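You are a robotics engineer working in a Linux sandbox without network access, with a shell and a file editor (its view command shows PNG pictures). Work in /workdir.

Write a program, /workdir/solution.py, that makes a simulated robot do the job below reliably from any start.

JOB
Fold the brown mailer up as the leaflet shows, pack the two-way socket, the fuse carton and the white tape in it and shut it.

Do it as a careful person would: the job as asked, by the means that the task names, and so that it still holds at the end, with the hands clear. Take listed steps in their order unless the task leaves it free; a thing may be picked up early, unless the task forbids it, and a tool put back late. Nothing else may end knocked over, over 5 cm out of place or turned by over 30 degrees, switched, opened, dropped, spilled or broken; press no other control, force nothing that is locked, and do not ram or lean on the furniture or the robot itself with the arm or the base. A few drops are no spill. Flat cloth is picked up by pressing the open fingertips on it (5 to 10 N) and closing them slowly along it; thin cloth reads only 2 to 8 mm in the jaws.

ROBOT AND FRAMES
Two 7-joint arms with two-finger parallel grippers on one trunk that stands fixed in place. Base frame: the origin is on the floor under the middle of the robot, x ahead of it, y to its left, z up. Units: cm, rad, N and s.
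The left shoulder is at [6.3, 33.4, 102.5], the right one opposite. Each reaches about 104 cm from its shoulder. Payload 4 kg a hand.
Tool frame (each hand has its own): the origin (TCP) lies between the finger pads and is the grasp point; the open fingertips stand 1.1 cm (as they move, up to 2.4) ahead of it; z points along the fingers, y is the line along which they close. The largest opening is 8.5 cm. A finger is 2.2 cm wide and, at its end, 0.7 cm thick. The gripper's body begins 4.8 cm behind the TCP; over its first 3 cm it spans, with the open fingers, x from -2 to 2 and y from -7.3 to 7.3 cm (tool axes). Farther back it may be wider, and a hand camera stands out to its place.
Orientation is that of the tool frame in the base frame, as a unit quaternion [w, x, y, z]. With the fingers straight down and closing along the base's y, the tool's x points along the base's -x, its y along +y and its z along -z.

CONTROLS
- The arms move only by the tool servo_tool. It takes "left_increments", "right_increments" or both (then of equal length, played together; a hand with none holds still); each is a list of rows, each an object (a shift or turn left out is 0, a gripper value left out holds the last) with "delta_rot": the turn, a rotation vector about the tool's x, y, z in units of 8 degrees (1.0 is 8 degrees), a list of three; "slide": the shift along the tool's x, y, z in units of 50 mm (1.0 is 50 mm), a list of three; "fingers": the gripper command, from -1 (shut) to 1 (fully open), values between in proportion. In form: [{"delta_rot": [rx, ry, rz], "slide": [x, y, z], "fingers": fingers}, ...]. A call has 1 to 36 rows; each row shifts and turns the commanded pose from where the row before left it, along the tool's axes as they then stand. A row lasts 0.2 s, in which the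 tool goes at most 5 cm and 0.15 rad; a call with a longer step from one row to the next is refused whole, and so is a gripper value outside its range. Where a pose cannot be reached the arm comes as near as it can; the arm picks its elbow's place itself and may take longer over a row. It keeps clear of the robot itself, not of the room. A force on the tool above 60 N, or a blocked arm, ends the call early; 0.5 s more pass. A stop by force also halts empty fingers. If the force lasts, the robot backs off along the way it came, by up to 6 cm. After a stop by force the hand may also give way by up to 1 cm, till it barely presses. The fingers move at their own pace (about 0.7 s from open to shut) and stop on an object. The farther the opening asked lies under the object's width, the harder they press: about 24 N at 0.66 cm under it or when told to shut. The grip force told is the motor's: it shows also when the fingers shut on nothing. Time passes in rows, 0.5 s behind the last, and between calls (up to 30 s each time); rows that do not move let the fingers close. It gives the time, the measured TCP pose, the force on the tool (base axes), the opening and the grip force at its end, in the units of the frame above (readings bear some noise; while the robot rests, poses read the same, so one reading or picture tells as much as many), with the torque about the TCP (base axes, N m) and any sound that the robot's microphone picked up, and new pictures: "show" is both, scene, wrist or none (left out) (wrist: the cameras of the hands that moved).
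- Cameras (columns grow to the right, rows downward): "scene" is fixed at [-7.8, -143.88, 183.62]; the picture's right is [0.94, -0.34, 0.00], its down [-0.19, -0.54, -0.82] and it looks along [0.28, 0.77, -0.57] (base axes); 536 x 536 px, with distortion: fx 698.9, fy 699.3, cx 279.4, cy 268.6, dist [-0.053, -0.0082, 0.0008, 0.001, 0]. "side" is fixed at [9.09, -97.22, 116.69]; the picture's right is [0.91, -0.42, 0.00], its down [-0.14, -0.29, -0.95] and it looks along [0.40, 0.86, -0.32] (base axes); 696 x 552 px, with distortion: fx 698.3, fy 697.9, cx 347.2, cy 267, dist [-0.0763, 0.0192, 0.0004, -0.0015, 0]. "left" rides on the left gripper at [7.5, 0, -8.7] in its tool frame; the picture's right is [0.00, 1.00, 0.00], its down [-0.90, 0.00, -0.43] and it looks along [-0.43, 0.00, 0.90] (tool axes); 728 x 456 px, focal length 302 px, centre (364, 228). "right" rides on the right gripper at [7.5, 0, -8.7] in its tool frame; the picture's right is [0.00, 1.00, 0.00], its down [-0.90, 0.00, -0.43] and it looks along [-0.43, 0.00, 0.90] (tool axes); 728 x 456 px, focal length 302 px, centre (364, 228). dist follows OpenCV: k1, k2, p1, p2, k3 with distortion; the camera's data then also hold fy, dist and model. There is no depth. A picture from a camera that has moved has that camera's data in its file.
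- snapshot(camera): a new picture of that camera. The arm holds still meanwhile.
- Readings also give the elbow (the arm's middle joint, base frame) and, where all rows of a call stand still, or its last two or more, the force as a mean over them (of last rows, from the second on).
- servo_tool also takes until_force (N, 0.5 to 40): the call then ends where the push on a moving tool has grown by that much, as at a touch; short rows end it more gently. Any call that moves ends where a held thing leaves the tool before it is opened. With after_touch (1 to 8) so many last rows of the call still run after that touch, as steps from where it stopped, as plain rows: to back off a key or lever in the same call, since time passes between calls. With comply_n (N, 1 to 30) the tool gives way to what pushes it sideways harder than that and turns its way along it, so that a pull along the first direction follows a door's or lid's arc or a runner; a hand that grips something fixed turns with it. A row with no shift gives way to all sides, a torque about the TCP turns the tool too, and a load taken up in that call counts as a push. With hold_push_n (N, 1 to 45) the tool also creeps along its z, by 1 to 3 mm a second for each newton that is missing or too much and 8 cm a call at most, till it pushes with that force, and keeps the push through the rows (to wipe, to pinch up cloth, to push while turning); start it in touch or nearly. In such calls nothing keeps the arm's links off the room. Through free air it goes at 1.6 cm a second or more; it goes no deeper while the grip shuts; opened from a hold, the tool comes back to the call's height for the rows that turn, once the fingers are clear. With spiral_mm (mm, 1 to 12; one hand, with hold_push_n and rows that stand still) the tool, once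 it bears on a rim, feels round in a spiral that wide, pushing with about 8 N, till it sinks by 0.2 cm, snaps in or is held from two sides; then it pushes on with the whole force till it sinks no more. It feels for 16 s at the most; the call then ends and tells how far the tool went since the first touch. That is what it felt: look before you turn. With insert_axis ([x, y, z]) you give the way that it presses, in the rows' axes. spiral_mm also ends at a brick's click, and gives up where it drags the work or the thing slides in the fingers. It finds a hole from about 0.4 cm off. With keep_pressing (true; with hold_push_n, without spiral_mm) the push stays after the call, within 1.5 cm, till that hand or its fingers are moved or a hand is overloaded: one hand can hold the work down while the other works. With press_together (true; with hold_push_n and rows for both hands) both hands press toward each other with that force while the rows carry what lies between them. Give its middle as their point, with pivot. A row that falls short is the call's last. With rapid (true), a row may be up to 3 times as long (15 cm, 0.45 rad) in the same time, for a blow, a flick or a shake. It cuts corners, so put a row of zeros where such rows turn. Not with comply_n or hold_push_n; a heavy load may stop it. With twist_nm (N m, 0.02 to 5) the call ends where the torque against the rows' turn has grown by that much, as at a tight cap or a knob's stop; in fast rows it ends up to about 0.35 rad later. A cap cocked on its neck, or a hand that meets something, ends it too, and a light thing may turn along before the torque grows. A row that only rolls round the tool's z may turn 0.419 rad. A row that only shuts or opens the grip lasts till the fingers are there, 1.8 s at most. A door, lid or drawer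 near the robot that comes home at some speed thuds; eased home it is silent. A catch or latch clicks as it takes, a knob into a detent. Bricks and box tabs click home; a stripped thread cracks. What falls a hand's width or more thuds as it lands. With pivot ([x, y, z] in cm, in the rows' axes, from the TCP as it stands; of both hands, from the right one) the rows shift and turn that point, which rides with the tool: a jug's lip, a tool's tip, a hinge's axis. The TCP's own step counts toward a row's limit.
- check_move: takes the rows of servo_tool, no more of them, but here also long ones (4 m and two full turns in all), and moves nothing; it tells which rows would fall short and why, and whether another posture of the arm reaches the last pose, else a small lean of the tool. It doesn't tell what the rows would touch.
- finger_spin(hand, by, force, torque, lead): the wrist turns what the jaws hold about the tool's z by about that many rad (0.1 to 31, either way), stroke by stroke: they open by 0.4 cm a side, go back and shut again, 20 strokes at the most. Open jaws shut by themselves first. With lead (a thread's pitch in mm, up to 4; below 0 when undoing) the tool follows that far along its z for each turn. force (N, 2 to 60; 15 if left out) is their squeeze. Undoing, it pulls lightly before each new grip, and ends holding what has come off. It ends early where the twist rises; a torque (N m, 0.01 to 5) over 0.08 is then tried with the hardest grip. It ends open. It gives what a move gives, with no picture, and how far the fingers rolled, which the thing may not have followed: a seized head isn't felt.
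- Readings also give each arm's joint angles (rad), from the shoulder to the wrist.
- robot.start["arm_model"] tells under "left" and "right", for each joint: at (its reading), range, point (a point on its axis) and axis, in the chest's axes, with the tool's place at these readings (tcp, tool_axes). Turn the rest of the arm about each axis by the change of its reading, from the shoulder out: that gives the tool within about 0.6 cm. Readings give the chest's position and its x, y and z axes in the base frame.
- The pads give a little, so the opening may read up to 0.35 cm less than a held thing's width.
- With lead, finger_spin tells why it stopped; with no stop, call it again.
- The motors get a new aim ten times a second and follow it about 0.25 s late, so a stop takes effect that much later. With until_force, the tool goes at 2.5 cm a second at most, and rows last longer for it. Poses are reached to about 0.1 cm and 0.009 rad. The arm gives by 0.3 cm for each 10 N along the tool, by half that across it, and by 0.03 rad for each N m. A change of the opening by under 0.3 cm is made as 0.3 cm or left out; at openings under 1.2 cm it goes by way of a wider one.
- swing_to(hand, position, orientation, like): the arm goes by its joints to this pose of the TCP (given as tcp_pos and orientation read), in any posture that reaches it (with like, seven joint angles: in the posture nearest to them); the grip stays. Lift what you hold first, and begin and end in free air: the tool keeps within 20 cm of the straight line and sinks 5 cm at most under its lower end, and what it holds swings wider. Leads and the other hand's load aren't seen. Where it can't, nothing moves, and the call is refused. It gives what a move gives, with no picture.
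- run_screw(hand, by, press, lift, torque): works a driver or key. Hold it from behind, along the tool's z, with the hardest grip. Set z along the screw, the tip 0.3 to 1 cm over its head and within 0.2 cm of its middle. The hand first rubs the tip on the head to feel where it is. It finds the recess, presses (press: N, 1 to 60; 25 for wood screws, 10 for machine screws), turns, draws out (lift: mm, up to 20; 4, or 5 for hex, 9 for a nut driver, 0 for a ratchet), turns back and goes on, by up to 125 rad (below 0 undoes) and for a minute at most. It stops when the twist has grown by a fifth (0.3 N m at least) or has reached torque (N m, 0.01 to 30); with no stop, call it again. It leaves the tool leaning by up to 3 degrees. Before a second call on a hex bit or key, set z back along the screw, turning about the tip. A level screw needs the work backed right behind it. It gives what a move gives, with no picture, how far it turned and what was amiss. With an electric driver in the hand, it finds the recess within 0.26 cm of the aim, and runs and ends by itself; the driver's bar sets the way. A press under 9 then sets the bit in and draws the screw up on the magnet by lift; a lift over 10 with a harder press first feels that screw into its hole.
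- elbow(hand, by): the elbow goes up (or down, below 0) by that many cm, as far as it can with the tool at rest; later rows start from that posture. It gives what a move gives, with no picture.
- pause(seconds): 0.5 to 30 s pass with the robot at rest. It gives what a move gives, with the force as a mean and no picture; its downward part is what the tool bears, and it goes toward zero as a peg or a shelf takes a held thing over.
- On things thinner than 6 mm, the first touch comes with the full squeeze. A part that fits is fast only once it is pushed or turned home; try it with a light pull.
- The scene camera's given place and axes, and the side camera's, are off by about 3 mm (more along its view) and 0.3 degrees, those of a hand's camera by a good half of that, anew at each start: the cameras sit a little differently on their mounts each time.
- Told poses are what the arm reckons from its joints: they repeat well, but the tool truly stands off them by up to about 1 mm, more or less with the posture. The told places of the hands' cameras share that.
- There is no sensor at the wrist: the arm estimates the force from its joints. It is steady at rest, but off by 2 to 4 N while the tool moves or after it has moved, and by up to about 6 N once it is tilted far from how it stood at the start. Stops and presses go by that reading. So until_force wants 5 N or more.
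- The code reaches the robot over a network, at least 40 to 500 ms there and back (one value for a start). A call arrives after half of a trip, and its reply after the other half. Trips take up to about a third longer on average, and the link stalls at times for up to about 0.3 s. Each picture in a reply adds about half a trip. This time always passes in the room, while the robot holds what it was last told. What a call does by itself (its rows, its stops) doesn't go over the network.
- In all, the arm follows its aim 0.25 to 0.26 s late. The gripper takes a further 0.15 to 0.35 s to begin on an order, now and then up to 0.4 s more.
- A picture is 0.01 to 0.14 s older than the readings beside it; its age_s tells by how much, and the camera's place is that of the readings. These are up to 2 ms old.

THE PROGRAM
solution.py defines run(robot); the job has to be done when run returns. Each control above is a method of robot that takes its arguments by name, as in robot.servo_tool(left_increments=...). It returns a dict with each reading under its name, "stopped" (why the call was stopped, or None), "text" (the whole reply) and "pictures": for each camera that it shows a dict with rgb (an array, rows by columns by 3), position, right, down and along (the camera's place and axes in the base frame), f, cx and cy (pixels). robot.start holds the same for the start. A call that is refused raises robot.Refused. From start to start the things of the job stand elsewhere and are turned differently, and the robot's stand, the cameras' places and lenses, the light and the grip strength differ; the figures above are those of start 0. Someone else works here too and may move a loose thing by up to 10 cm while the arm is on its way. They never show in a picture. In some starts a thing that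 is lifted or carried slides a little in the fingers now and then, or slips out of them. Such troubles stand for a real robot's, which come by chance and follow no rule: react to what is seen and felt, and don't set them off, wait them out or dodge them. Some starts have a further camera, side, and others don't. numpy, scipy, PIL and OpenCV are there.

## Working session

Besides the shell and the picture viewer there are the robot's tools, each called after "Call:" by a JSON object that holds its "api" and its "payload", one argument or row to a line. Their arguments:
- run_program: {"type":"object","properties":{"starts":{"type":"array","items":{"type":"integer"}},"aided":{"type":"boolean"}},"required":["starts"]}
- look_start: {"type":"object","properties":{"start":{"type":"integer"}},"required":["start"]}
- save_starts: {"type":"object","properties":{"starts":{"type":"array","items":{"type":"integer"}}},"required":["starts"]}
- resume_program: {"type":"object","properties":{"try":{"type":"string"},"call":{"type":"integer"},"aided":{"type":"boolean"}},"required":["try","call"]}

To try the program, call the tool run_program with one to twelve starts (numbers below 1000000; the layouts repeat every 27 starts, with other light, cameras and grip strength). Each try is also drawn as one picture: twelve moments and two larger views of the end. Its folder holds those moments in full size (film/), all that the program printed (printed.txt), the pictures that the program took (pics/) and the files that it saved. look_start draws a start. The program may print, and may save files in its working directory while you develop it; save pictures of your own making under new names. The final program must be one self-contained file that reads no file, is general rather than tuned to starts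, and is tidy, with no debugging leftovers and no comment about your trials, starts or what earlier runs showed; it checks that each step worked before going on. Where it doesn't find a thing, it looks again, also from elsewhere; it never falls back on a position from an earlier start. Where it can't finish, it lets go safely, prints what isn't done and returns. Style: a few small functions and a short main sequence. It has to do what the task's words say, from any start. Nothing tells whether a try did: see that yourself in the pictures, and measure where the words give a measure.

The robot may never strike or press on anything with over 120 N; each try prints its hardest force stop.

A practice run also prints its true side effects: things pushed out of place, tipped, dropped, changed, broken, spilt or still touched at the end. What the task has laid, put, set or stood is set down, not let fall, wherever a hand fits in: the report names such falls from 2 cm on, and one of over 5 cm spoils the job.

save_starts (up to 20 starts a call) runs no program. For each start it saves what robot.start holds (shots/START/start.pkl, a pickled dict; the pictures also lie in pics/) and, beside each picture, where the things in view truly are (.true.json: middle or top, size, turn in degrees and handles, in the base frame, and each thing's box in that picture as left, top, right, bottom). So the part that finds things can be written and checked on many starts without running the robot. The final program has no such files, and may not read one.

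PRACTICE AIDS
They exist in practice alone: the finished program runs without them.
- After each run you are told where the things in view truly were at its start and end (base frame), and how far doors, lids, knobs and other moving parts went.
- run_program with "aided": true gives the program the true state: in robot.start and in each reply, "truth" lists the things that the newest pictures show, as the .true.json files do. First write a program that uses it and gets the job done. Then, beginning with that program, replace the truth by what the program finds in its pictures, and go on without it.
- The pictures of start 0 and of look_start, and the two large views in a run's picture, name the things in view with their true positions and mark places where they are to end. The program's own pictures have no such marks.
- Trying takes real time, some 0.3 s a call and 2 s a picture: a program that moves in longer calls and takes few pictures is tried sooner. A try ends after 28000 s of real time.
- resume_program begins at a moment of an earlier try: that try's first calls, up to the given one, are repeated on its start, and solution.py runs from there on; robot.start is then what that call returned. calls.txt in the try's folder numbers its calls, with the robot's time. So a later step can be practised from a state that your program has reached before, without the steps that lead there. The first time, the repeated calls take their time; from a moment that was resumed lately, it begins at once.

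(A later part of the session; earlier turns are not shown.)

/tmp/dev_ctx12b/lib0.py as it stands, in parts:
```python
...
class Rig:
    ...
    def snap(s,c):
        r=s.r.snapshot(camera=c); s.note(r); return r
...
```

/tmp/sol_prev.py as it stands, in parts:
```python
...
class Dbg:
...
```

Call:
{"api": "run_program", "payload": {
  "starts": [162,163,164,165,166,167,168,169,170,171,172,173]
}}

```text
start 162: the program ran to its end; ended at 1521 s after 561 calls; force stops 0; side effects: none; picture: runs/081_start162/film.png
truly, at the start (base frame, cm): brown mailer middle [31.0, -16.2, 72.1], turned -93.0 degrees; two-way socket middle [53.8, -25.4, 73.3], turned -116.0 degrees; brown mailer inside top [31.4, -16.2, 72.3], turned -93.0 degrees; fuse carton middle [64.7, -31.7, 72.9], turned 77.0 degrees; white tape middle [44.8, 14.1, 72.9], turned -154.0 degrees; brown mailer left back ear middle [40.4, -4.7, 72.2], turned to 0.0 degrees (shut 90.0, open 0.0); brown mailer left lid wing middle [49.1, -6.2, 72.1], turned to 0.0 degrees (shut 90.0, open 0.0); brown mailer right lid wing middle [47.9, -28.2, 72.1], turned to 0.0 degrees (shut 90.0, open 0.0); brown mailer left inner wall middle [32.2, 3.7, 72.2], turned to -0.0 degrees (shut 90.0, open 0.0); brown mailer left wall top middle [32.0, 0.3, 72.2], turned to -0.0 degrees (shut 90.0, open 0.0); brown mailer left outer wall middle [31.8, -3.2, 72.2], turned to -0.0 degrees (shut 90.0, open 0.0); brown mailer right back ear middle [39.0, -28.7, 72.1], turned to 0.0 degrees (shut 90.0, open 0.0); brown mailer right inner wall middle [29.9, -36.1, 72.2], turned to -0.0 degrees (shut 90.0, open 0.0); brown mailer lid middle [48.5, -17.2, 72.1], turned to -0.0 degrees (shut 90.0, open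 0.0); brown mailer back wall middle [39.8, -16.7, 72.1], turned to -0.0 degrees (shut 90.0, open 0.0); brown mailer right wall top middle [30.1, -32.7, 72.2], turned to -0.0 degrees (shut 90.0, open 0.0)
truly, at the end (base frame, cm): brown mailer middle [53.0, -0.7, 72.1], turned -90.0 degrees; two-way socket middle [53.0, -6.6, 73.3], turned -1.0 degrees; brown mailer inside top [53.4, -0.7, 72.3], turned -90.0 degrees; fuse carton middle [53.0, 4.9, 73.2], turned 1.0 degrees; white tape middle [53.1, -0.8, 73.2], turned 34.0 degrees; red plug shell middle [54.9, 52.9, 74.2], turned -90.0 degrees; green plug shell middle [54.9, 60.1, 74.2], turned -50.0 degrees; yellow plug shell middle [62.1, 52.9, 74.2], turned -70.0 degrees; blue plug shell middle [62.1, 60.1, 74.2], turned -30.0 degrees
truly, parts that move: brown mailer left back ear turns from 90 (shut) to 0 (open) degrees: 0 at the start, -52.3 to 145.9 on the way, 89.5 at the end; brown mailer left lid wing turns from 90 (shut) to 0 (open) degrees: 0 at the start, -20.6 to 159.9 on the way, 95.4 at the end; brown mailer right lid wing turns from 90 (shut) to 0 (open) degrees: 0 at the start, 0 to 156.3 on the way, 91.2 at the end; brown mailer left inner wall turns from 90 (shut) to 0 (open) degrees: -0 at the start, -0 to 139.9 on the way, 88.7 at the end; brown mailer left wall top turns from 90 (shut) to 0 (open) degrees: -0 at the start, -0.2 to 94.1 on the way, 90.7 at the end; brown mailer left outer wall turns from 90 (shut) to 0 (open) degrees: -0 at the start, -0.1 to 90.5 on the way, 89.6 at the end; brown mailer right back ear turns from 90 (shut) to 0 (open) degrees: 0 at the start, -52.3 to 144.8 on the way, 89.5 at the end; brown mailer right inner wall turns from 90 (shut) to 0 (open) degrees: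 -0 at the start, -0 to 141 on the way, 87.2 at the end
The mailer is folded, packed and shut.

start 163: the program ran to its end; ended at 1354 s after 523 calls; force stops 0; side effects: none; picture: runs/081_start163/film.png
truly, at the start (base frame, cm): brown mailer middle [47.3, 12.0, 72.2], turned -94.0 degrees; two-way socket middle [40.6, -16.3, 73.0], turned 0.0 degrees; brown mailer inside top [47.7, 12.0, 72.3], turned -94.0 degrees; fuse carton middle [57.7, -16.9, 72.9], turned 133.0 degrees; white tape middle [58.2, 37.5, 72.9], turned 35.0 degrees; brown mailer left inner wall middle [48.5, 31.9, 72.2], turned to -0.0 degrees (shut 90.0, open 0.0); brown mailer left wall top middle [48.3, 28.5, 72.2], turned to -0.0 degrees (shut 90.0, open 0.0); brown mailer left back ear middle [56.7, 23.5, 72.2], turned to -0.0 degrees (shut 90.0, open 0.0); brown mailer left outer wall middle [48.1, 25.0, 72.2], turned to 0.0 degrees (shut 90.0, open 0.0); brown mailer right inner wall middle [46.0, -7.8, 72.2], turned to -0.0 degrees (shut 90.0, open 0.0); brown mailer left lid wing middle [65.4, 21.9, 72.2], turned to -0.0 degrees (shut 90.0, open 0.0); brown mailer right wall top middle [46.3, -4.4, 72.2], turned to -0.0 degrees (shut 90.0, open 0.0); brown mailer right outer wall middle [46.5, -0.9, 72.2], turned to 0.0 degrees (shut 90.0, open 0.0); brown mailer right back ear middle [55.2, -0.5, 72.2], turned to -0.0 degrees (shut 90.0, open 0.0); brown mailer left front ear middle [39.4, 24.5, 72.2], turned to -0.0 degrees (shut 90.0, open 0.0); brown mailer right lid wing middle [64.1, -0.1, 72.2], turned to -0.0 degrees (shut 90.0, open 0.0)
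truly, at the end (base frame, cm): brown mailer middle [53.1, -0.8, 72.1], turned -90.0 degrees; two-way socket middle [54.0, -6.8, 73.3], turned -180.0 degrees; brown mailer inside top [53.5, -0.8, 72.3], turned -90.0 degrees; fuse carton middle [53.6, 4.9, 73.2], turned 2.0 degrees; white tape middle [53.7, -0.8, 73.2], turned -147.0 degrees
truly, parts that move: brown mailer left inner wall turns from 90 (shut) to 0 (open) degrees: -0 at the start, -0 to 139.1 on the way, 92.2 at the end; brown mailer left wall top turns from 90 (shut) to 0 (open) degrees: -0 at the start, -0 to 90.3 on the way, 87.1 at the end; brown mailer left back ear turns from 90 (shut) to 0 (open) degrees: -0 at the start, -44.3 to 146.8 on the way, 89.5 at the end; brown mailer left outer wall turns from 90 (shut) to 0 (open) degrees: 0 at the start, 0 to 90.5 on the way, 89.6 at the end; brown mailer right inner wall turns from 90 (shut) to 0 (open) degrees: -0 at the start, -0 to 139.1 on the way, 90.1 at the end; brown mailer left lid wing turns from 90 (shut) to 0 (open) degrees: -0 at the start, -20.4 to 156.1 on the way, 93.1 at the end; brown mailer right wall top turns from 90 (shut) to 0 (open) degrees: -0 at the start, -0.6 to 91 on the way, 89.3 at the end; brown mailer right outer wall turns from 90 (shut) to 0 (open) degrees: 0 at the start, 0 to 90.5 on the way, 89.6 at the end
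The mailer is folded, packed and shut.

start 164: the program ran to its end; ended at 1412 s after 541 calls; force stops 0; side effects: none; picture: runs/081_start164/film.png
truly, at the start (base frame, cm): brown mailer middle [42.0, -11.5, 72.1], turned -106.0 degrees; two-way socket middle [38.9, -41.6, 73.0], turned 117.0 degrees; brown mailer inside top [42.4, -11.6, 72.3], turned -106.0 degrees; fuse carton middle [53.1, -37.4, 72.9], turned -174.0 degrees; white tape middle [59.7, 2.7, 72.9], turned -115.0 degrees; brown mailer left front ear middle [37.0, 2.5, 72.1], turned to -0.0 degrees (shut 90.0, open 0.0); brown mailer left outer wall middle [45.6, 1.0, 72.1], turned to -0.0 degrees (shut 90.0, open 0.0); brown mailer left wall top middle [46.6, 4.4, 72.1], turned to 0.0 degrees (shut 90.0, open 0.0); brown mailer front wall middle [33.6, -9.0, 72.1], turned to 0.0 degrees (shut 90.0, open 0.0); brown mailer left inner wall middle [47.5, 7.7, 72.1], turned to 0.0 degrees (shut 90.0, open 0.0); brown mailer left back ear middle [53.7, -2.3, 72.1], turned to 0.0 degrees (shut 90.0, open 0.0); brown mailer right inner wall middle [36.5, -30.6, 72.1], turned to 0.0 degrees (shut 90.0, open 0.0); brown mailer right lid wing middle [55.8, -26.9, 72.1], turned to 0.0 degrees (shut 90.0, open 0.0); brown mailer back wall middle [50.5, -13.9, 72.1], turned to -0.0 degrees (shut 90.0, open 0.0); brown mailer right back ear middle [47.0, -25.4, 72.1], turned to 0.0 degrees (shut 90.0, open 0.0); brown mailer right wall top middle [37.4, -27.3, 72.1], turned to 0.0 degrees (shut 90.0, open 0.0)
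truly, at the end (base frame, cm): brown mailer middle [53.1, -0.5, 72.1], turned -90.0 degrees; two-way socket middle [54.0, -6.5, 73.3], turned 0.0 degrees; brown mailer inside top [53.5, -0.5, 72.3], turned -90.0 degrees; fuse carton middle [54.0, 5.0, 73.2], turned 1.0 degrees; white tape middle [53.7, -0.5, 73.2], turned 72.0 degrees; red plug shell middle [59.9, 47.9, 74.2], turned -90.0 degrees; green plug shell middle [59.9, 55.1, 74.2], turned -50.0 degrees; yellow plug shell middle [67.1, 47.9, 74.2], turned -70.0 degrees; blue plug shell middle [67.1, 55.1, 74.2], turned -30.0 degrees
truly, parts that move: brown mailer left front ear turns from 90 (shut) to 0 (open) degrees: -0 at the start, -46.7 to 149.1 on the way, 89.5 at the end; brown mailer left outer wall turns from 90 (shut) to 0 (open) degrees: -0 at the start, -0 to 90.5 on the way, 89.6 at the end; brown mailer left wall top turns from 90 (shut) to 0 (open) degrees: 0 at the start, 0 to 93.9 on the way, 91 at the end; brown mailer front wall turns from 90 (shut) to 0 (open) degrees: 0 at the start, 0 to 151.5 on the way, 89.2 at the end; brown mailer left inner wall turns from 90 (shut) to 0 (open) degrees: 0 at the start, 0 to 136.6 on the way, 88.4 at the end; brown mailer left back ear turns from 90 (shut) to 0 (open) degrees: 0 at the start, -45.6 to 145.1 on the way, 89.5 at the end; brown mailer right inner wall turns from 90 (shut) to 0 (open) degrees: 0 at the start, 0 to 136.2 on the way, 87.4 at the end; brown mailer right lid wing turns from 90 (shut) to 0 (open) degrees: 0 at the start, 0 to 157.1 on the way, 92.5 at the end
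The mailer is folded, packed and shut.

start 165: the program ran to its end; ended at 1622 s after 634 calls; force stops 0; side effects: none; picture: runs/081_start165/film.png
truly, at the start (base frame, cm): brown mailer middle [35.0, 2.4, 72.1], turned -129.0 degrees; two-way socket middle [58.2, -20.3, 73.0], turned 62.0 degrees; brown mailer inside top [35.3, 2.2, 72.3], turned -129.0 degrees; fuse carton middle [49.1, -17.7, 73.2], turned 134.0 degrees; white tape middle [54.9, 27.8, 72.9], turned -141.0 degrees; brown mailer left inner wall middle [47.5, 17.9, 72.2], turned to -0.0 degrees (shut 90.0, open 0.0); brown mailer left wall top middle [45.4, 15.3, 72.2], turned to -0.0 degrees (shut 90.0, open 0.0); brown mailer left outer wall middle [43.2, 12.5, 72.2], turned to -0.0 degrees (shut 90.0, open 0.0); brown mailer left back ear middle [49.3, 6.3, 72.2], turned to 0.0 degrees (shut 90.0, open 0.0); brown mailer left front ear middle [35.8, 17.2, 72.2], turned to -0.0 degrees (shut 90.0, open 0.0); brown mailer right lid wing middle [41.6, -17.1, 72.1], turned to 0.0 degrees (shut 90.0, open 0.0); brown mailer left lid wing middle [55.5, 0.0, 72.1], turned to 0.0 degrees (shut 90.0, open 0.0); brown mailer tuck flap middle [55.0, -13.8, 72.1], turned to 0.0 degrees (shut 90.0, open 0.0); brown mailer back wall middle [41.8, -3.1, 72.1], turned to -0.0 degrees (shut 90.0, open 0.0); brown mailer lid middle [48.5, -8.5, 72.1], turned to -0.0 degrees (shut 90.0, open 0.0); brown mailer front wall middle [28.2, 8.0, 72.1], turned to 0.0 degrees (shut 90.0, open 0.0)
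truly, at the end (base frame, cm): brown mailer middle [53.0, -0.5, 72.1], turned -90.0 degrees; two-way socket middle [53.3, -6.6, 73.3], turned 0.0 degrees; brown mailer inside top [53.4, -0.5, 72.3], turned -90.0 degrees; fuse carton middle [53.5, 5.1, 73.2], turned -179.0 degrees; white tape middle [53.3, -0.6, 73.2], turned 42.0 degrees; red plug shell middle [54.9, 67.9, 74.2], turned -90.0 degrees
truly, parts that move: brown mailer left inner wall turns from 90 (shut) to 0 (open) degrees: -0 at the start, -0 to 140.1 on the way, 88.8 at the end; brown mailer left wall top turns from 90 (shut) to 0 (open) degrees: -0 at the start, -0 to 93.9 on the way, 90.6 at the end; brown mailer left outer wall turns from 90 (shut) to 0 (open) degrees: -0 at the start, -0 to 90.5 on the way, 89.6 at the end; brown mailer left back ear turns from 90 (shut) to 0 (open) degrees: 0 at the start, -48.2 to 145.7 on the way, 89.5 at the end; brown mailer left front ear turns from 90 (shut) to 0 (open) degrees: -0 at the start, -44.5 to 150 on the way, 89.5 at the end; brown mailer right lid wing turns from 90 (shut) to 0 (open) degrees: 0 at the start, 0 to 155.6 on the way, 91.2 at the end; brown mailer left lid wing turns from 90 (shut) to 0 (open) degrees: 0 at the start, -20.8 to 156.1 on the way, 93.1 at the end; brown mailer tuck flap turns from 90 (shut) to 0 (open) degrees: 0 at the start, 0 to 120.5 on the way, 91.2 at the end
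The mailer is folded, packed and shut.

start 166: the program ran to its end; ended at 1312 s after 502 calls; force stops 0; side effects: none; picture: runs/081_start166/film.png
truly, at the start (base frame, cm): brown mailer middle [53.9, -11.9, 72.1], turned -102.0 degrees; two-way socket middle [47.8, -39.9, 73.0], turned 170.0 degrees; brown mailer inside top [54.3, -12.0, 72.3], turned -102.0 degrees; fuse carton middle [62.6, -35.1, 72.9], turned -49.0 degrees; white tape middle [63.3, 23.0, 72.9], turned 0.0 degrees; brown mailer left inner wall middle [58.2, 7.6, 72.1], turned to 0.0 degrees (shut 90.0, open 0.0); brown mailer left wall top middle [57.4, 4.2, 72.1], turned to 0.0 degrees (shut 90.0, open 0.0); brown mailer left outer wall middle [56.7, 0.8, 72.1], turned to -0.0 degrees (shut 90.0, open 0.0); brown mailer left back ear middle [64.9, -2.0, 72.1], turned to 0.0 degrees (shut 90.0, open 0.0); brown mailer left front ear middle [48.0, 1.7, 72.1], turned to -0.0 degrees (shut 90.0, open 0.0); brown mailer left lid wing middle [73.3, -4.9, 72.1], turned to 0.0 degrees (shut 90.0, open 0.0); brown mailer right inner wall middle [49.7, -31.3, 72.1], turned to 0.0 degrees (shut 90.0, open 0.0); brown mailer right wall top middle [50.4, -28.0, 72.1], turned to 0.0 degrees (shut 90.0, open 0.0); brown mailer back wall middle [62.5, -13.8, 72.1], turned to -0.0 degrees (shut 90.0, open 0.0); brown mailer right outer wall middle [51.1, -24.6, 72.1], turned to -0.0 degrees (shut 90.0, open 0.0); brown mailer right front ear middle [42.9, -21.8, 72.1], turned to -0.0 degrees (shut 90.0, open 0.0)
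truly, at the end (base frame, cm): brown mailer middle [53.0, -0.2, 72.1], turned -90.0 degrees; two-way socket middle [53.7, -6.1, 73.3], turned -1.0 degrees; brown mailer inside top [53.4, -0.2, 72.3], turned -90.0 degrees; fuse carton middle [53.0, 5.7, 73.2], turned -179.0 degrees; white tape middle [53.6, -0.2, 73.2], turned -179.0 degrees
truly, parts that move: brown mailer left inner wall turns from 90 (shut) to 0 (open) degrees: 0 at the start, 0 to 138.9 on the way, 92.6 at the end; brown mailer left wall top turns from 90 (shut) to 0 (open) degrees: 0 at the start, 0 to 89.6 on the way, 86.8 at the end; brown mailer left outer wall turns from 90 (shut) to 0 (open) degrees: -0 at the start, -0 to 90.5 on the way, 89.6 at the end; brown mailer left back ear turns from 90 (shut) to 0 (open) degrees: 0 at the start, -42.7 to 145.5 on the way, 89.5 at the end; brown mailer left front ear turns from 90 (shut) to 0 (open) degrees: -0 at the start, -46.8 to 149.2 on the way, 89.5 at the end; brown mailer left lid wing turns from 90 (shut) to 0 (open) degrees: 0 at the start, -20.7 to 156.3 on the way, 93.2 at the end; brown mailer right inner wall turns from 90 (shut) to 0 (open) degrees: 0 at the start, 0 to 139.9 on the way, 88.5 at the end; brown mailer right wall top turns from 90 (shut) to 0 (open) degrees: 0 at the start, -0.6 to 92.7 on the way, 90.8 at the end
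The mailer is folded, packed and shut.

start 167: the program ran to its end; ended at 1437 s after 530 calls; force stops 0; side effects: none; picture: runs/081_start167/film.png
truly, at the start (base frame, cm): brown mailer middle [55.4, 5.7, 72.2], turned -87.0 degrees; two-way socket middle [54.5, -24.9, 73.0], turned -81.0 degrees; brown mailer inside top [55.8, 5.7, 72.3], turned -87.0 degrees; fuse carton middle [73.1, -14.2, 72.9], turned 124.0 degrees; white tape middle [65.1, 42.0, 72.9], turned 17.0 degrees; brown mailer right inner wall middle [56.4, -14.2, 72.2], turned to -0.0 degrees (shut 90.0, open 0.0); brown mailer right wall top middle [56.2, -10.8, 72.2], turned to -0.0 degrees (shut 90.0, open 0.0); brown mailer right outer wall middle [56.0, -7.3, 72.2], turned to 0.0 degrees (shut 90.0, open 0.0); brown mailer right front ear middle [47.3, -6.7, 72.2], turned to -0.0 degrees (shut 90.0, open 0.0); brown mailer right back ear middle [64.6, -5.8, 72.2], turned to -0.0 degrees (shut 90.0, open 0.0); brown mailer left inner wall middle [54.3, 25.6, 72.2], turned to -0.0 degrees (shut 90.0, open 0.0); brown mailer left wall top middle [54.5, 22.2, 72.2], turned to -0.0 degrees (shut 90.0, open 0.0); brown mailer left front ear middle [46.1, 17.2, 72.2], turned to -0.0 degrees (shut 90.0, open 0.0); brown mailer left outer wall middle [54.7, 18.7, 72.2], turned to 0.0 degrees (shut 90.0, open 0.0); brown mailer front wall middle [46.6, 5.2, 72.2], turned to -0.0 degrees (shut 90.0, open 0.0); brown mailer left back ear middle [63.4, 18.1, 72.2], turned to -0.0 degrees (shut 90.0, open 0.0)
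truly, at the end (base frame, cm): brown mailer middle [53.1, -0.9, 72.1], turned -90.0 degrees; two-way socket middle [54.0, -6.7, 73.3], turned -180.0 degrees; brown mailer inside top [53.5, -0.9, 72.3], turned -90.0 degrees; fuse carton middle [53.9, 4.7, 73.2], turned 2.0 degrees; white tape middle [53.4, -0.9, 73.2], turned -172.0 degrees
truly, parts that move: brown mailer right inner wall turns from 90 (shut) to 0 (open) degrees: -0 at the start, -0 to 140.8 on the way, 87.5 at the end; brown mailer right wall top turns from 90 (shut) to 0 (open) degrees: -0 at the start, -0.6 to 93.9 on the way, 91.8 at the end; brown mailer right outer wall turns from 90 (shut) to 0 (open) degrees: 0 at the start, 0 to 90.5 on the way, 89.6 at the end; brown mailer right front ear turns from 90 (shut) to 0 (open) degrees: -0 at the start, -48 to 148.2 on the way, 89.5 at the end; brown mailer right back ear turns from 90 (shut) to 0 (open) degrees: -0 at the start, -43.2 to 141.2 on the way, 89.5 at the end; brown mailer left inner wall turns from 90 (shut) to 0 (open) degrees: -0 at the start, -0 to 140.3 on the way, 90.2 at the end; brown mailer left wall top turns from 90 (shut) to 0 (open) degrees: -0 at the start, -0 to 92.7 on the way, 89.2 at the end; brown mailer left front ear turns from 90 (shut) to 0 (open) degrees: -0 at the start, -48 to 151.1 on the way, 89.5 at the end
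The mailer is folded, packed and shut.

start 168: the program ran to its end; ended at 1569 s after 502 calls; force stops 0; side effects: none; picture: runs/081_start168/film.png
truly, at the start (base frame, cm): brown mailer middle [38.7, -1.7, 72.2], turned -69.0 degrees; two-way socket middle [34.8, -26.1, 73.0], turned -86.0 degrees; brown mailer inside top [39.0, -1.5, 72.3], turned -69.0 degrees; fuse carton middle [62.4, -22.6, 72.9], turned -154.0 degrees; white tape middle [51.2, 37.6, 72.9], turned 49.0 degrees; brown mailer left lid wing middle [51.1, 14.9, 72.2], turned to -0.0 degrees (shut 90.0, open 0.0); brown mailer left back ear middle [42.5, 12.6, 72.2], turned to -0.0 degrees (shut 90.0, open 0.0); brown mailer lid middle [55.0, 4.5, 72.2], turned to -0.0 degrees (shut 90.0, open 0.0); brown mailer tuck flap middle [62.7, 7.5, 72.1], turned to 0.0 degrees (shut 90.0, open 0.0); brown mailer right inner wall middle [45.7, -20.3, 72.2], turned to -0.0 degrees (shut 90.0, open 0.0); brown mailer right wall top middle [44.5, -17.1, 72.2], turned to -0.0 degrees (shut 90.0, open 0.0); brown mailer back wall middle [46.9, 1.5, 72.2], turned to 0.0 degrees (shut 90.0, open 0.0); brown mailer right outer wall middle [43.3, -13.8, 72.2], turned to 0.0 degrees (shut 90.0, open 0.0); brown mailer right back ear middle [51.0, -9.8, 72.2], turned to -0.0 degrees (shut 90.0, open 0.0); brown mailer left outer wall middle [34.0, 10.5, 72.2], turned to 0.0 degrees (shut 90.0, open 0.0); brown mailer left wall top middle [32.8, 13.8, 72.2], turned to -0.0 degrees (shut 90.0, open 0.0)
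truly, at the end (base frame, cm): brown mailer middle [53.1, -1.1, 72.1], turned -90.0 degrees; two-way socket middle [53.6, -7.0, 73.3], turned -180.0 degrees; brown mailer inside top [53.5, -1.1, 72.3], turned -90.0 degrees; fuse carton middle [53.4, 4.6, 73.2], turned 1.0 degrees; white tape middle [53.2, -1.0, 73.2], turned -137.0 degrees; red plug shell middle [54.9, 57.9, 74.2], turned -90.0 degrees; green plug shell middle [54.9, 65.1, 74.2], turned -50.0 degrees; yellow plug shell middle [62.1, 57.9, 74.2], turned -70.0 degrees; blue plug shell middle [62.1, 65.1, 74.2], turned -30.0 degrees
truly, parts that move: brown mailer left lid wing turns from 90 (shut) to 0 (open) degrees: -0 at the start, -20.9 to 156.1 on the way, 93.1 at the end; brown mailer left back ear turns from 90 (shut) to 0 (open) degrees: -0 at the start, -48.7 to 148.5 on the way, 89.5 at the end; brown mailer lid turns from 90 (shut) to 0 (open) degrees: -0 at the start, -30.9 to 89.2 on the way, 89.1 at the end; brown mailer tuck flap turns from 90 (shut) to 0 (open) degrees: 0 at the start, 0 to 119.7 on the way, 90.5 at the end; brown mailer right inner wall turns from 90 (shut) to 0 (open) degrees: -0 at the start, -0 to 139.8 on the way, 87.3 at the end; brown mailer right wall top turns from 90 (shut) to 0 (open) degrees: -0 at the start, -0.6 to 94 on the way, 92 at the end; brown mailer back wall turns from 90 (shut) to 0 (open) degrees: 0 at the start, 0 to 153.3 on the way, 91.1 at the end; brown mailer right outer wall turns from 90 (shut) to 0 (open) degrees: 0 at the start, 0 to 90.5 on the way, 89.6 at the end
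The mailer is folded, packed and shut.

start 169: the program ran to its end; ended at 1445 s after 531 calls; force stops 0; side effects: none; picture: runs/081_start169/film.png
truly, at the start (base frame, cm): brown mailer middle [59.1, -5.0, 72.2], turned 116.0 degrees; two-way socket middle [70.2, -34.7, 73.0], turned -110.0 degrees; brown mailer inside top [58.7, -5.2, 72.3], turned 116.0 degrees; fuse carton middle [54.3, -36.0, 72.9], turned 37.0 degrees; white tape middle [70.0, 17.0, 72.9], turned 97.0 degrees; brown mailer right outer wall middle [53.4, 6.7, 72.2], turned to 0.0 degrees (shut 90.0, open 0.0); brown mailer right wall top middle [51.9, 9.8, 72.2], turned to -0.0 degrees (shut 90.0, open 0.0); brown mailer right inner wall middle [50.4, 12.9, 72.2], turned to -0.0 degrees (shut 90.0, open 0.0); brown mailer left lid wing middle [48.1, -22.6, 72.2], turned to -0.0 degrees (shut 90.0, open 0.0); brown mailer right front ear middle [61.6, 9.5, 72.2], turned to -0.0 degrees (shut 90.0, open 0.0); brown mailer right back ear middle [46.0, 2.0, 72.2], turned to -0.0 degrees (shut 90.0, open 0.0); brown mailer left back ear middle [56.5, -19.6, 72.2], turned to -0.0 degrees (shut 90.0, open 0.0); brown mailer front wall middle [67.0, -1.2, 72.2], turned to -0.0 degrees (shut 90.0, open 0.0); brown mailer back wall middle [51.1, -8.9, 72.2], turned to 0.0 degrees (shut 90.0, open 0.0); brown mailer left inner wall middle [67.7, -23.0, 72.2], turned to -0.0 degrees (shut 90.0, open 0.0); brown mailer right lid wing middle [38.5, -2.7, 72.2], turned to -0.0 degrees (shut 90.0, open 0.0)
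truly, at the end (base frame, cm): brown mailer middle [52.9, -0.3, 72.1], turned -90.0 degrees; two-way socket middle [53.6, -6.1, 73.3], turned -180.0 degrees; brown mailer inside top [53.3, -0.3, 72.3], turned -90.0 degrees; fuse carton middle [53.8, 5.5, 73.2], turned -178.0 degrees; white tape middle [53.6, -0.3, 73.2], turned -88.0 degrees; red plug shell middle [64.9, 47.9, 74.2], turned -90.0 degrees; green plug shell middle [64.9, 55.1, 74.2], turned -50.0 degrees
truly, parts that move: brown mailer right outer wall turns from 90 (shut) to 0 (open) degrees: 0 at the start, 0 to 90.5 on the way, 89.6 at the end; brown mailer right wall top turns from 90 (shut) to 0 (open) degrees: -0 at the start, -0.6 to 94.2 on the way, 92.1 at the end; brown mailer right inner wall turns from 90 (shut) to 0 (open) degrees: -0 at the start, -0 to 139.5 on the way, 87.2 at the end; brown mailer left lid wing turns from 90 (shut) to 0 (open) degrees: -0 at the start, -21.2 to 157.4 on the way, 93.9 at the end; brown mailer right front ear turns from 90 (shut) to 0 (open) degrees: -0 at the start, -42.2 to 149.1 on the way, 89.5 at the end; brown mailer right back ear turns from 90 (shut) to 0 (open) degrees: -0 at the start, -44.4 to 145.6 on the way, 89.5 at the end; brown mailer left back ear turns from 90 (shut) to 0 (open) degrees: -0 at the start, -44.4 to 147.8 on the way, 89.5 at the end; brown mailer front wall turns from 90 (shut) to 0 (open) degrees: -0 at the start, -0 to 150.4 on the way, 89.2 at the end
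The mailer is folded, packed and shut.

start 170: the program ran to its end; ended at 1570 s after 524 calls; force stops 0; side effects: none; picture: runs/081_start170/film.png
truly, at the start (base frame, cm): brown mailer middle [58.8, -12.2, 72.2], turned -42.0 degrees; two-way socket middle [47.7, -30.9, 73.0], turned -112.0 degrees; brown mailer inside top [59.1, -11.9, 72.3], turned -42.0 degrees; fuse carton middle [57.4, -33.6, 72.9], turned -178.0 degrees; white tape middle [61.6, 27.4, 72.9], turned -18.0 degrees; brown mailer front wall middle [52.9, -18.6, 72.2], turned to -0.0 degrees (shut 90.0, open 0.0); brown mailer left inner wall middle [44.1, 1.3, 72.2], turned to -0.0 degrees (shut 90.0, open 0.0); brown mailer right front ear middle [61.8, -26.7, 72.2], turned to -0.0 degrees (shut 90.0, open 0.0); brown mailer left wall top middle [46.6, -1.0, 72.2], turned to -0.0 degrees (shut 90.0, open 0.0); brown mailer left front ear middle [44.1, -10.5, 72.2], turned to -0.0 degrees (shut 90.0, open 0.0); brown mailer left back ear middle [55.8, 2.3, 72.2], turned to -0.0 degrees (shut 90.0, open 0.0); brown mailer left outer wall middle [49.2, -3.4, 72.2], turned to 0.0 degrees (shut 90.0, open 0.0); brown mailer left lid wing middle [62.5, 8.2, 72.2], turned to -0.0 degrees (shut 90.0, open 0.0); brown mailer right outer wall middle [68.4, -20.9, 72.2], turned to 0.0 degrees (shut 90.0, open 0.0); brown mailer right wall top middle [71.0, -23.3, 72.2], turned to -0.0 degrees (shut 90.0, open 0.0); brown mailer right inner wall middle [73.5, -25.6, 72.2], turned to -0.0 degrees (shut 90.0, open 0.0)
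truly, at the end (base frame, cm): brown mailer middle [52.9, -0.7, 72.1], turned -90.0 degrees; two-way socket middle [53.5, -6.8, 73.3], turned 0.0 degrees; brown mailer inside top [53.3, -0.7, 72.3], turned -90.0 degrees; fuse carton middle [53.0, 4.7, 73.2], turned 2.0 degrees; white tape middle [53.0, -0.8, 73.2], turned 169.0 degrees
truly, parts that move: brown mailer front wall turns from 90 (shut) to 0 (open) degrees: -0 at the start, -0 to 153.5 on the way, 89.2 at the end; brown mailer left inner wall turns from 90 (shut) to 0 (open) degrees: -0 at the start, -0 to 140.1 on the way, 88.8 at the end; brown mailer right front ear turns from 90 (shut) to 0 (open) degrees: -0 at the start, -53.8 to 150.1 on the way, 89.5 at the end; brown mailer left wall top turns from 90 (shut) to 0 (open) degrees: -0 at the start, -0 to 93.6 on the way, 90.5 at the end; brown mailer left front ear turns from 90 (shut) to 0 (open) degrees: -0 at the start, -53.8 to 151.6 on the way, 89.5 at the end; brown mailer left back ear turns from 90 (shut) to 0 (open) degrees: -0 at the start, -43.8 to 146.8 on the way, 89.5 at the end; brown mailer left outer wall turns from 90 (shut) to 0 (open) degrees: 0 at the start, 0 to 90.5 on the way, 89.6 at the end; brown mailer left lid wing turns from 90 (shut) to 0 (open) degrees: -0 at the start, -20.8 to 156.4 on the way, 92.5 at the end
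The mailer is folded, packed and shut.

start 171: the program ran to its end; ended at 663 s after 253 calls; force stops 0; side effects: none; picture: runs/081_start171/film.png
truly, at the start (base frame, cm): brown mailer middle [50.7, 4.1, 72.1], turned -56.0 degrees; two-way socket middle [45.3, -21.3, 73.0], turned -160.0 degrees; brown mailer inside top [51.1, 4.3, 72.3], turned -56.0 degrees; fuse carton middle [55.9, -26.1, 72.9], turned 22.0 degrees; white tape middle [64.0, 32.6, 72.9], turned 168.0 degrees; brown mailer left lid wing middle [59.2, 23.0, 72.1], turned to 0.0 degrees (shut 90.0, open 0.0); brown mailer right front ear middle [50.2, -10.7, 72.1], turned to -0.0 degrees (shut 90.0, open 0.0); brown mailer left back ear middle [51.3, 18.9, 72.1], turned to 0.0 degrees (shut 90.0, open 0.0); brown mailer right inner wall middle [61.8, -12.5, 72.1], turned to 0.0 degrees (shut 90.0, open 0.0); brown mailer right wall top middle [59.9, -9.6, 72.1], turned to 0.0 degrees (shut 90.0, open 0.0); brown mailer right outer wall middle [58.0, -6.7, 72.1], turned to -0.0 degrees (shut 90.0, open 0.0); brown mailer lid middle [65.3, 13.8, 72.1], turned to -0.0 degrees (shut 90.0, open 0.0); brown mailer tuck flap middle [72.1, 18.4, 72.1], turned to -0.0 degrees (shut 90.0, open 0.0); brown mailer back wall middle [58.1, 9.0, 72.1], turned to -0.0 degrees (shut 90.0, open 0.0); brown mailer left wall top middle [41.6, 17.8, 72.1], turned to 0.0 degrees (shut 90.0, open 0.0); brown mailer left outer wall middle [43.5, 14.9, 72.1], turned to -0.0 degrees (shut 90.0, open 0.0)
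truly, at the end (base frame, cm): brown mailer middle [45.7, -0.6, 72.2], turned -88.0 degrees; two-way socket middle [65.7, -23.2, 73.0], turned -160.0 degrees; brown mailer inside top [46.1, -0.6, 72.3], turned -88.0 degrees; fuse carton middle [56.1, -31.2, 72.9], turned 21.0 degrees; white tape middle [64.0, 37.2, 72.9], turned 168.0 degrees; brown mailer left inner wall middle [44.9, 19.3, 72.2], turned to -0.0 degrees (shut 90.0, open 0.0); brown mailer left front ear middle [38.6, 11.0, 75.2], turned to -21.2 degrees (shut 90.0, open 0.0); brown mailer right inner wall middle [46.5, -20.5, 72.2], turned to 0.4 degrees (shut 90.0, open 0.0); brown mailer right front ear middle [39.6, -12.7, 75.2], turned to -21.2 degrees (shut 90.0, open 0.0); brown mailer left wall top middle [45.1, 15.9, 72.2], turned to -0.0 degrees (shut 90.0, open 0.0); brown mailer right wall top middle [46.4, -17.1, 72.2], turned to -0.4 degrees (shut 90.0, open 0.0); brown mailer left outer wall middle [45.2, 12.4, 72.2], turned to 0.0 degrees (shut 90.0, open 0.0); brown mailer right outer wall middle [46.2, -13.6, 72.2], turned to 0.0 degrees (shut 90.0, open 0.0); brown mailer left back ear middle [53.9, 11.7, 72.2], turned to 0.1 degrees (shut 90.0, open 0.0); brown mailer right back ear middle [54.8, -12.3, 72.2], turned to 0.2 degrees (shut 90.0, open 0.0); brown mailer front wall middle [40.0, -0.8, 75.3], turned to 89.2 degrees (shut 90.0, open 0.0)
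truly, parts that move: brown mailer left lid wing turns from 90 (shut) to 0 (open) degrees: 0 at the start, 0 to 0 on the way, 0 at the end; brown mailer right front ear turns from 90 (shut) to 0 (open) degrees: -0 at the start, -42.7 to 0.1 on the way, -21.2 at the end; brown mailer left back ear turns from 90 (shut) to 0 (open) degrees: 0 at the start, 0 to 0.1 on the way, 0.1 at the end; brown mailer right inner wall turns from 90 (shut) to 0 (open) degrees: 0 at the start, 0 to 0.5 on the way, 0.4 at the end; brown mailer right wall top turns from 90 (shut) to 0 (open) degrees: 0 at the start, -0.4 to 0 on the way, -0.4 at the end; brown mailer right outer wall turns from 90 (shut) to 0 (open) degrees: -0 at the start, -0 to 0.3 on the way, 0 at the end; brown mailer lid turns from 90 (shut) to 0 (open) degrees: -0 at the start, -0 to -0 on the way, -0 at the end; brown mailer tuck flap turns from 90 (shut) to 0 (open) degrees: -0 at the start, -0 to 0.1 on the way, 0.1 at the end
Stopped: the card does not stay as it should. Not done: fold the back wall, fold the right ears, fold the left ears, square the walls up, fold the right wall, fold the left wall, place the box, pack the two-way socket, pack the fuse carton, pack the white tape, fold the tuck flap, fold the right wing, fold the left wing, shut the lid, draw the hands back.

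start 172: the program ran to its end; ended at 1538 s after 525 calls; force stops 0; side effects: none; picture: runs/081_start172/film.png
truly, at the start (base frame, cm): brown mailer middle [38.4, 5.2, 72.2], turned -106.0 degrees; two-way socket middle [36.6, -24.3, 73.0], turned 107.0 degrees; brown mailer inside top [38.8, 5.1, 72.3], turned -106.0 degrees; fuse carton middle [48.1, -22.6, 72.9], turned -148.0 degrees; white tape middle [47.1, 39.4, 72.9], turned -24.0 degrees; brown mailer left inner wall middle [43.9, 24.3, 72.2], turned to -0.0 degrees (shut 90.0, open 0.0); brown mailer left wall top middle [43.0, 21.0, 72.2], turned to -0.0 degrees (shut 90.0, open 0.0); brown mailer left back ear middle [50.1, 14.3, 72.2], turned to -0.0 degrees (shut 90.0, open 0.0); brown mailer left outer wall middle [42.0, 17.7, 72.2], turned to 0.0 degrees (shut 90.0, open 0.0); brown mailer right back ear middle [43.5, -8.7, 72.2], turned to -0.0 degrees (shut 90.0, open 0.0); brown mailer right inner wall middle [33.0, -14.0, 72.2], turned to -0.0 degrees (shut 90.0, open 0.0); brown mailer right wall top middle [33.9, -10.7, 72.2], turned to -0.0 degrees (shut 90.0, open 0.0); brown mailer left lid wing middle [58.3, 11.0, 72.2], turned to -0.0 degrees (shut 90.0, open 0.0); brown mailer right lid wing middle [52.2, -10.2, 72.2], turned to -0.0 degrees (shut 90.0, open 0.0); brown mailer right outer wall middle [34.9, -7.3, 72.2], turned to 0.0 degrees (shut 90.0, open 0.0); brown mailer left front ear middle [33.4, 19.1, 72.2], turned to -0.0 degrees (shut 90.0, open 0.0)
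truly, at the end (base frame, cm): brown mailer middle [53.1, -0.2, 72.1], turned -90.0 degrees; two-way socket middle [53.2, -6.0, 73.3], turned -1.0 degrees; brown mailer inside top [53.5, -0.2, 72.3], turned -90.0 degrees; fuse carton middle [53.4, 5.6, 73.2], turned 1.0 degrees; white tape middle [53.1, -0.2, 73.2], turned 147.0 degrees; red plug shell middle [54.8, 62.9, 74.2], turned -90.0 degrees; yellow plug shell middle [62.1, 62.9, 74.2], turned -70.0 degrees; green plug shell middle [54.8, 70.2, 74.2], turned -50.0 degrees
truly, parts that move: brown mailer left inner wall turns from 90 (shut) to 0 (open) degrees: -0 at the start, -0 to 140.4 on the way, 88.2 at the end; brown mailer left wall top turns from 90 (shut) to 0 (open) degrees: -0 at the start, -0 to 94.2 on the way, 91.2 at the end; brown mailer left back ear turns from 90 (shut) to 0 (open) degrees: -0 at the start, -46.8 to 145.9 on the way, 89.5 at the end; brown mailer left outer wall turns from 90 (shut) to 0 (open) degrees: 0 at the start, 0 to 90.6 on the way, 89.6 at the end; brown mailer right back ear turns from 90 (shut) to 0 (open) degrees: -0 at the start, -46.8 to 144.2 on the way, 89.5 at the end; brown mailer right inner wall turns from 90 (shut) to 0 (open) degrees: -0 at the start, -0 to 135.6 on the way, 87.5 at the end; brown mailer right wall top turns from 90 (shut) to 0 (open) degrees: -0 at the start, -0.7 to 94 on the way, 91.8 at the end; brown mailer left lid wing turns from 90 (shut) to 0 (open) degrees: -0 at the start, -20.4 to 160.4 on the way, 95.7 at the end
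The mailer is folded, packed and shut.

start 173: the program ran to its end; ended at 1603 s after 596 calls; force stops 0; side effects: none; picture: runs/081_start173/film.png
truly, at the start (base frame, cm): brown mailer middle [43.4, 1.8, 72.1], turned -123.0 degrees; two-way socket middle [67.4, -12.3, 73.3], turned 154.0 degrees; brown mailer inside top [43.7, 1.6, 72.3], turned -123.0 degrees; fuse carton middle [55.0, -28.8, 72.9], turned 82.0 degrees; white tape middle [62.4, 29.0, 72.9], turned 21.0 degrees; brown mailer right lid wing middle [52.0, -17.0, 72.1], turned to 0.0 degrees (shut 90.0, open 0.0); brown mailer right back ear middle [44.1, -13.0, 72.2], turned to -0.0 degrees (shut 90.0, open 0.0); brown mailer left wall top middle [52.4, 15.6, 72.1], turned to -0.0 degrees (shut 90.0, open 0.0); brown mailer left inner wall middle [54.3, 18.5, 72.1], turned to 0.0 degrees (shut 90.0, open 0.0); brown mailer left outer wall middle [50.5, 12.7, 72.1], turned to -0.0 degrees (shut 90.0, open 0.0); brown mailer lid middle [58.0, -7.7, 72.1], turned to -0.0 degrees (shut 90.0, open 0.0); brown mailer left front ear middle [42.7, 16.6, 72.1], turned to -0.0 degrees (shut 90.0, open 0.0); brown mailer tuck flap middle [64.9, -12.2, 72.1], turned to -0.0 degrees (shut 90.0, open 0.0); brown mailer back wall middle [50.8, -3.0, 72.2], turned to 0.0 degrees (shut 90.0, open 0.0); brown mailer left back ear middle [57.2, 7.1, 72.2], turned to 0.0 degrees (shut 90.0, open 0.0); brown mailer right outer wall middle [36.3, -9.1, 72.1], turned to -0.0 degrees (shut 90.0, open 0.0)
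truly, at the end (base frame, cm): brown mailer middle [53.0, -0.3, 72.1], turned -90.0 degrees; two-way socket middle [53.2, -6.2, 73.3], turned 0.0 degrees; brown mailer inside top [53.4, -0.3, 72.3], turned -90.0 degrees; fuse carton middle [53.2, 5.2, 73.2], turned 1.0 degrees; white tape middle [53.2, -0.4, 73.2], turned -162.0 degrees
truly, parts that move: brown mailer right lid wing turns from 90 (shut) to 0 (open) degrees: 0 at the start, 0 to 159.5 on the way, 92.7 at the end; brown mailer right back ear turns from 90 (shut) to 0 (open) degrees: -0 at the start, -45 to 144.4 on the way, 89.5 at the end; brown mailer left wall top turns from 90 (shut) to 0 (open) degrees: -0 at the start, -0 to 91.3 on the way, 88.1 at the end; brown mailer left inner wall turns from 90 (shut) to 0 (open) degrees: 0 at the start, 0 to 140.1 on the way, 91.2 at the end; brown mailer left outer wall turns from 90 (shut) to 0 (open) degrees: -0 at the start, -0 to 90.5 on the way, 89.6 at the end; brown mailer lid turns from 90 (shut) to 0 (open) degrees: -0 at the start, -30.8 to 89.6 on the way, 89.6 at the end; brown mailer left front ear turns from 90 (shut) to 0 (open) degrees: -0 at the start, -41.4 to 150 on the way, 89.5 at the end; brown mailer tuck flap turns from 90 (shut) to 0 (open) degrees: -0 at the start, -0.3 to 119.4 on the way, 90 at the end
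The mailer is folded, packed and shut.
```

```bash
cd /workdir; cat runs/081_start171/printed.txt | cut -c1-200; sed -n 100,175p runs/081_start171/calls.txt | cut -c1-200; ls runs/081_start171 runs/081_start171/pics | head -70 | tr '\n' ' '
```

```text
Stopped: the card does not stay as it should. Not done: fold the back wall, fold the right ears, fold the left ears, square the walls up, fold the right wall, fold the left wall, place the box, pack t
100 178.9 s servo_tool
101 182.1 s servo_tool
102 186.4 s servo_tool
103 188.8 s servo_tool
104 190.1 s servo_tool
105 190.9 s servo_tool
106 193.2 s servo_tool
107 195.6 s servo_tool
108 200.5 s servo_tool
109 204.1 s pause
110 206.0 s servo_tool
111 208.1 s servo_tool
112 214.9 s servo_tool
113 218.9 s servo_tool
114 229.4 s pause
115 232.2 s servo_tool
116 234.9 s servo_tool
117 236.4 s servo_tool
118 240.9 s servo_tool
119 244.6 s servo_tool
120 249.7 s servo_tool
121 249.7 s snapshot
122 249.8 s snapshot
123 251.3 s swing_to
124 252.5 s swing_to
125 253.7 s servo_tool
126 259.5 s servo_tool
127 261.7 s servo_tool
128 266.2 s servo_tool
129 269.2 s servo_tool
130 271.7 s servo_tool
131 273.1 s servo_tool
132 273.8 s servo_tool
133 276.3 s servo_tool
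134 278.5 s servo_tool
135 282.0 s servo_tool
136 285.6 s pause
137 287.3 s servo_tool
138 288.9 s servo_tool
139 291.2 s servo_tool
140 292.5 s servo_tool
141 293.3 s servo_tool
142 295.4 s servo_tool
143 299.8 s servo_tool
144 304.9 s servo_tool
145 313.5 s pause
146 317.1 s servo_tool
147 318.2 s servo_tool
148 319.9 s servo_tool
149 327.6 s servo_tool
150 328.8 s servo_tool
151 330.1 s servo_tool
152 330.9 s servo_tool
153 334.2 s servo_tool
154 341.6 s servo_tool
155 346.5 s servo_tool
156 357.1 s pause
157 361.0 s servo_tool
158 363.1 s servo_tool
159 364.6 s servo_tool
160 369.8 s servo_tool
161 374.5 s servo_tool
162 379.5 s servo_tool
163 379.5 s snapshot
164 379.6 s snapshot
165 380.6 s swing_to
166 382.0 s swing_to
167 383.2 s servo_tool
168 393.6 s servo_tool
169 395.7 s servo_tool
170 400.3 s servo_tool
171 403.2 s servo_tool
172 405.8 s servo_tool
173 407.1 s servo_tool
174 407.9 s servo_tool
175 410.4 s servo_tool
runs/081_start171: calls.txt film film.png pics printed.txt solution.py  runs/081_start171/pics: 000_left.json 000_left.png 000_right.json 000_right.png 000_scene.json 000_scene.png 000_side.json 000_side.png 007_right.json 007_right.png 008_left.json 008_left.png 010_right.json 010_right.png 011_left.json 011_left.png 019_right.json 019_right.png 034_right.json 034_right.png 035_left.json 035_left.png 037_right.json 037_right.png 038_left.json 038_left.png 046_right.json 046_right.png 061_right.json 061_right.png 062_left.json 062_left.png 064_right.json 064_right.png 065_left.json 065_left.png 073_left.json 073_left.png 088_right.json 088_right.png 089_left.json 089_left.png 091_right.json 091_right.png 092_left.json 092_left.png 098_right.json 098_right.png 099_left.json 099_left.png 112_right.json 112_right.png 113_left.json 113_left.png 115_right.json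 115_right.png 116_left.json 116_left.png 149_right.json 149_right.png 150_left.json 
```

View /workdir/runs/081_start171/film.png

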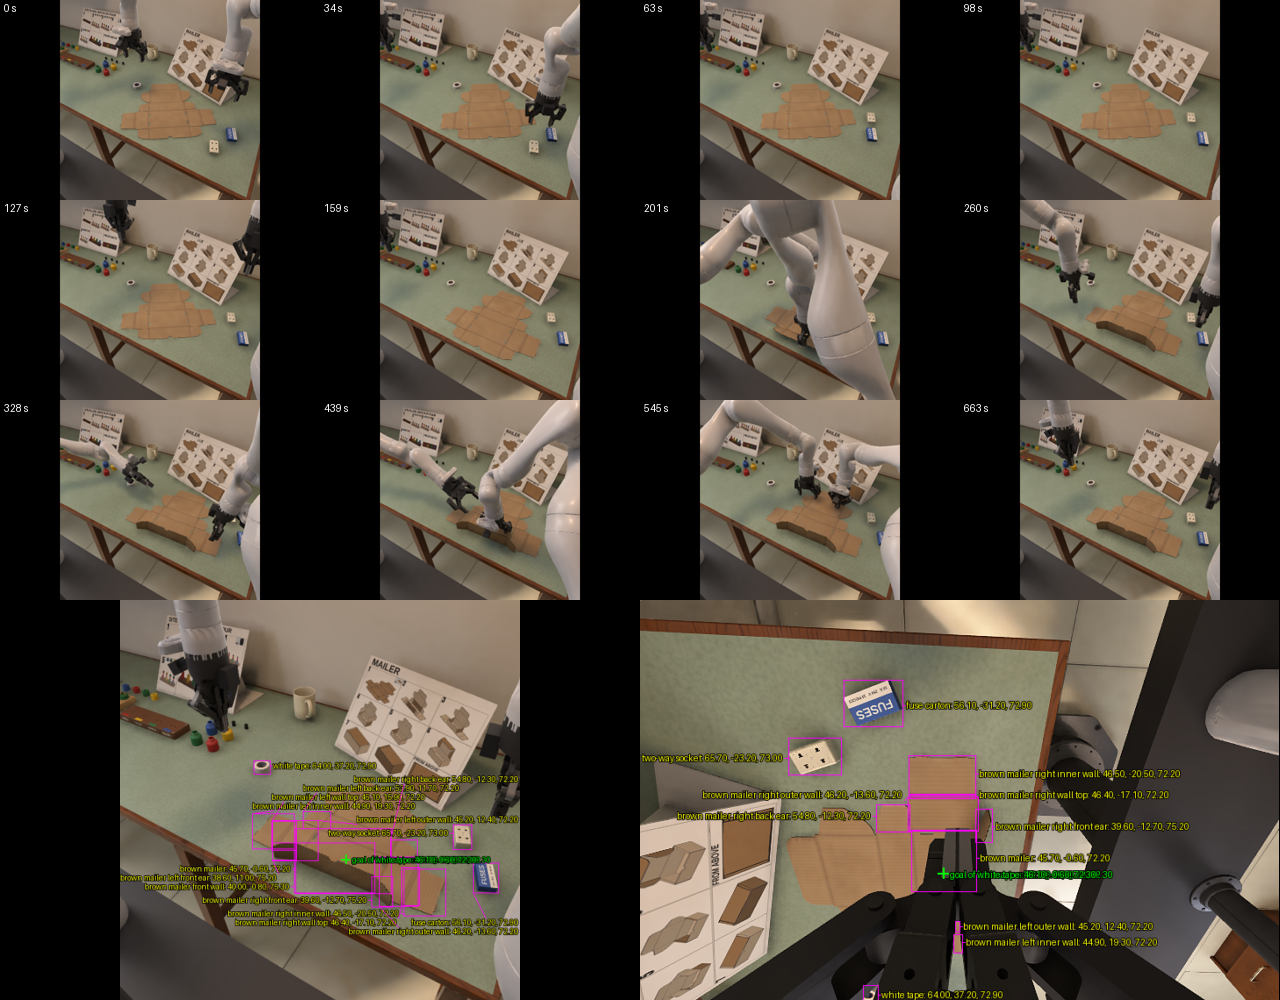

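```bash
cd /workdir; cat > dev/x171.py <<'E'

_rb=raise_back
def raise_back(job):
    Dbg.quiet=False
    _rb(job)
    snap(job.arms,'scene')
    raise SystemExit
E
cat dev/mk; dev/all x171.py; tail -12 solution.py
```

```text
#!/bin/bash
# usage: [R="'017_start1',12"] mk files...
cd /workdir/dev; cat "$@" > ../solution.py
cat >> ../solution.py <<F

RESUME=(${R})
_run=run
def run(robot):
    robot=Replay(robot); note(robot.start)
    try: _run(robot)
    except SystemExit: pass
F
python3 -m py_compile ../solution.py
def raise_back(job):
    Dbg.quiet=False
    _rb(job)
    snap(job.arms,'scene')
    raise SystemExit

RESUME=()
_run=run
def run(robot):
    robot=Replay(robot); note(robot.start)
    try: _run(robot)
    except SystemExit: pass
```

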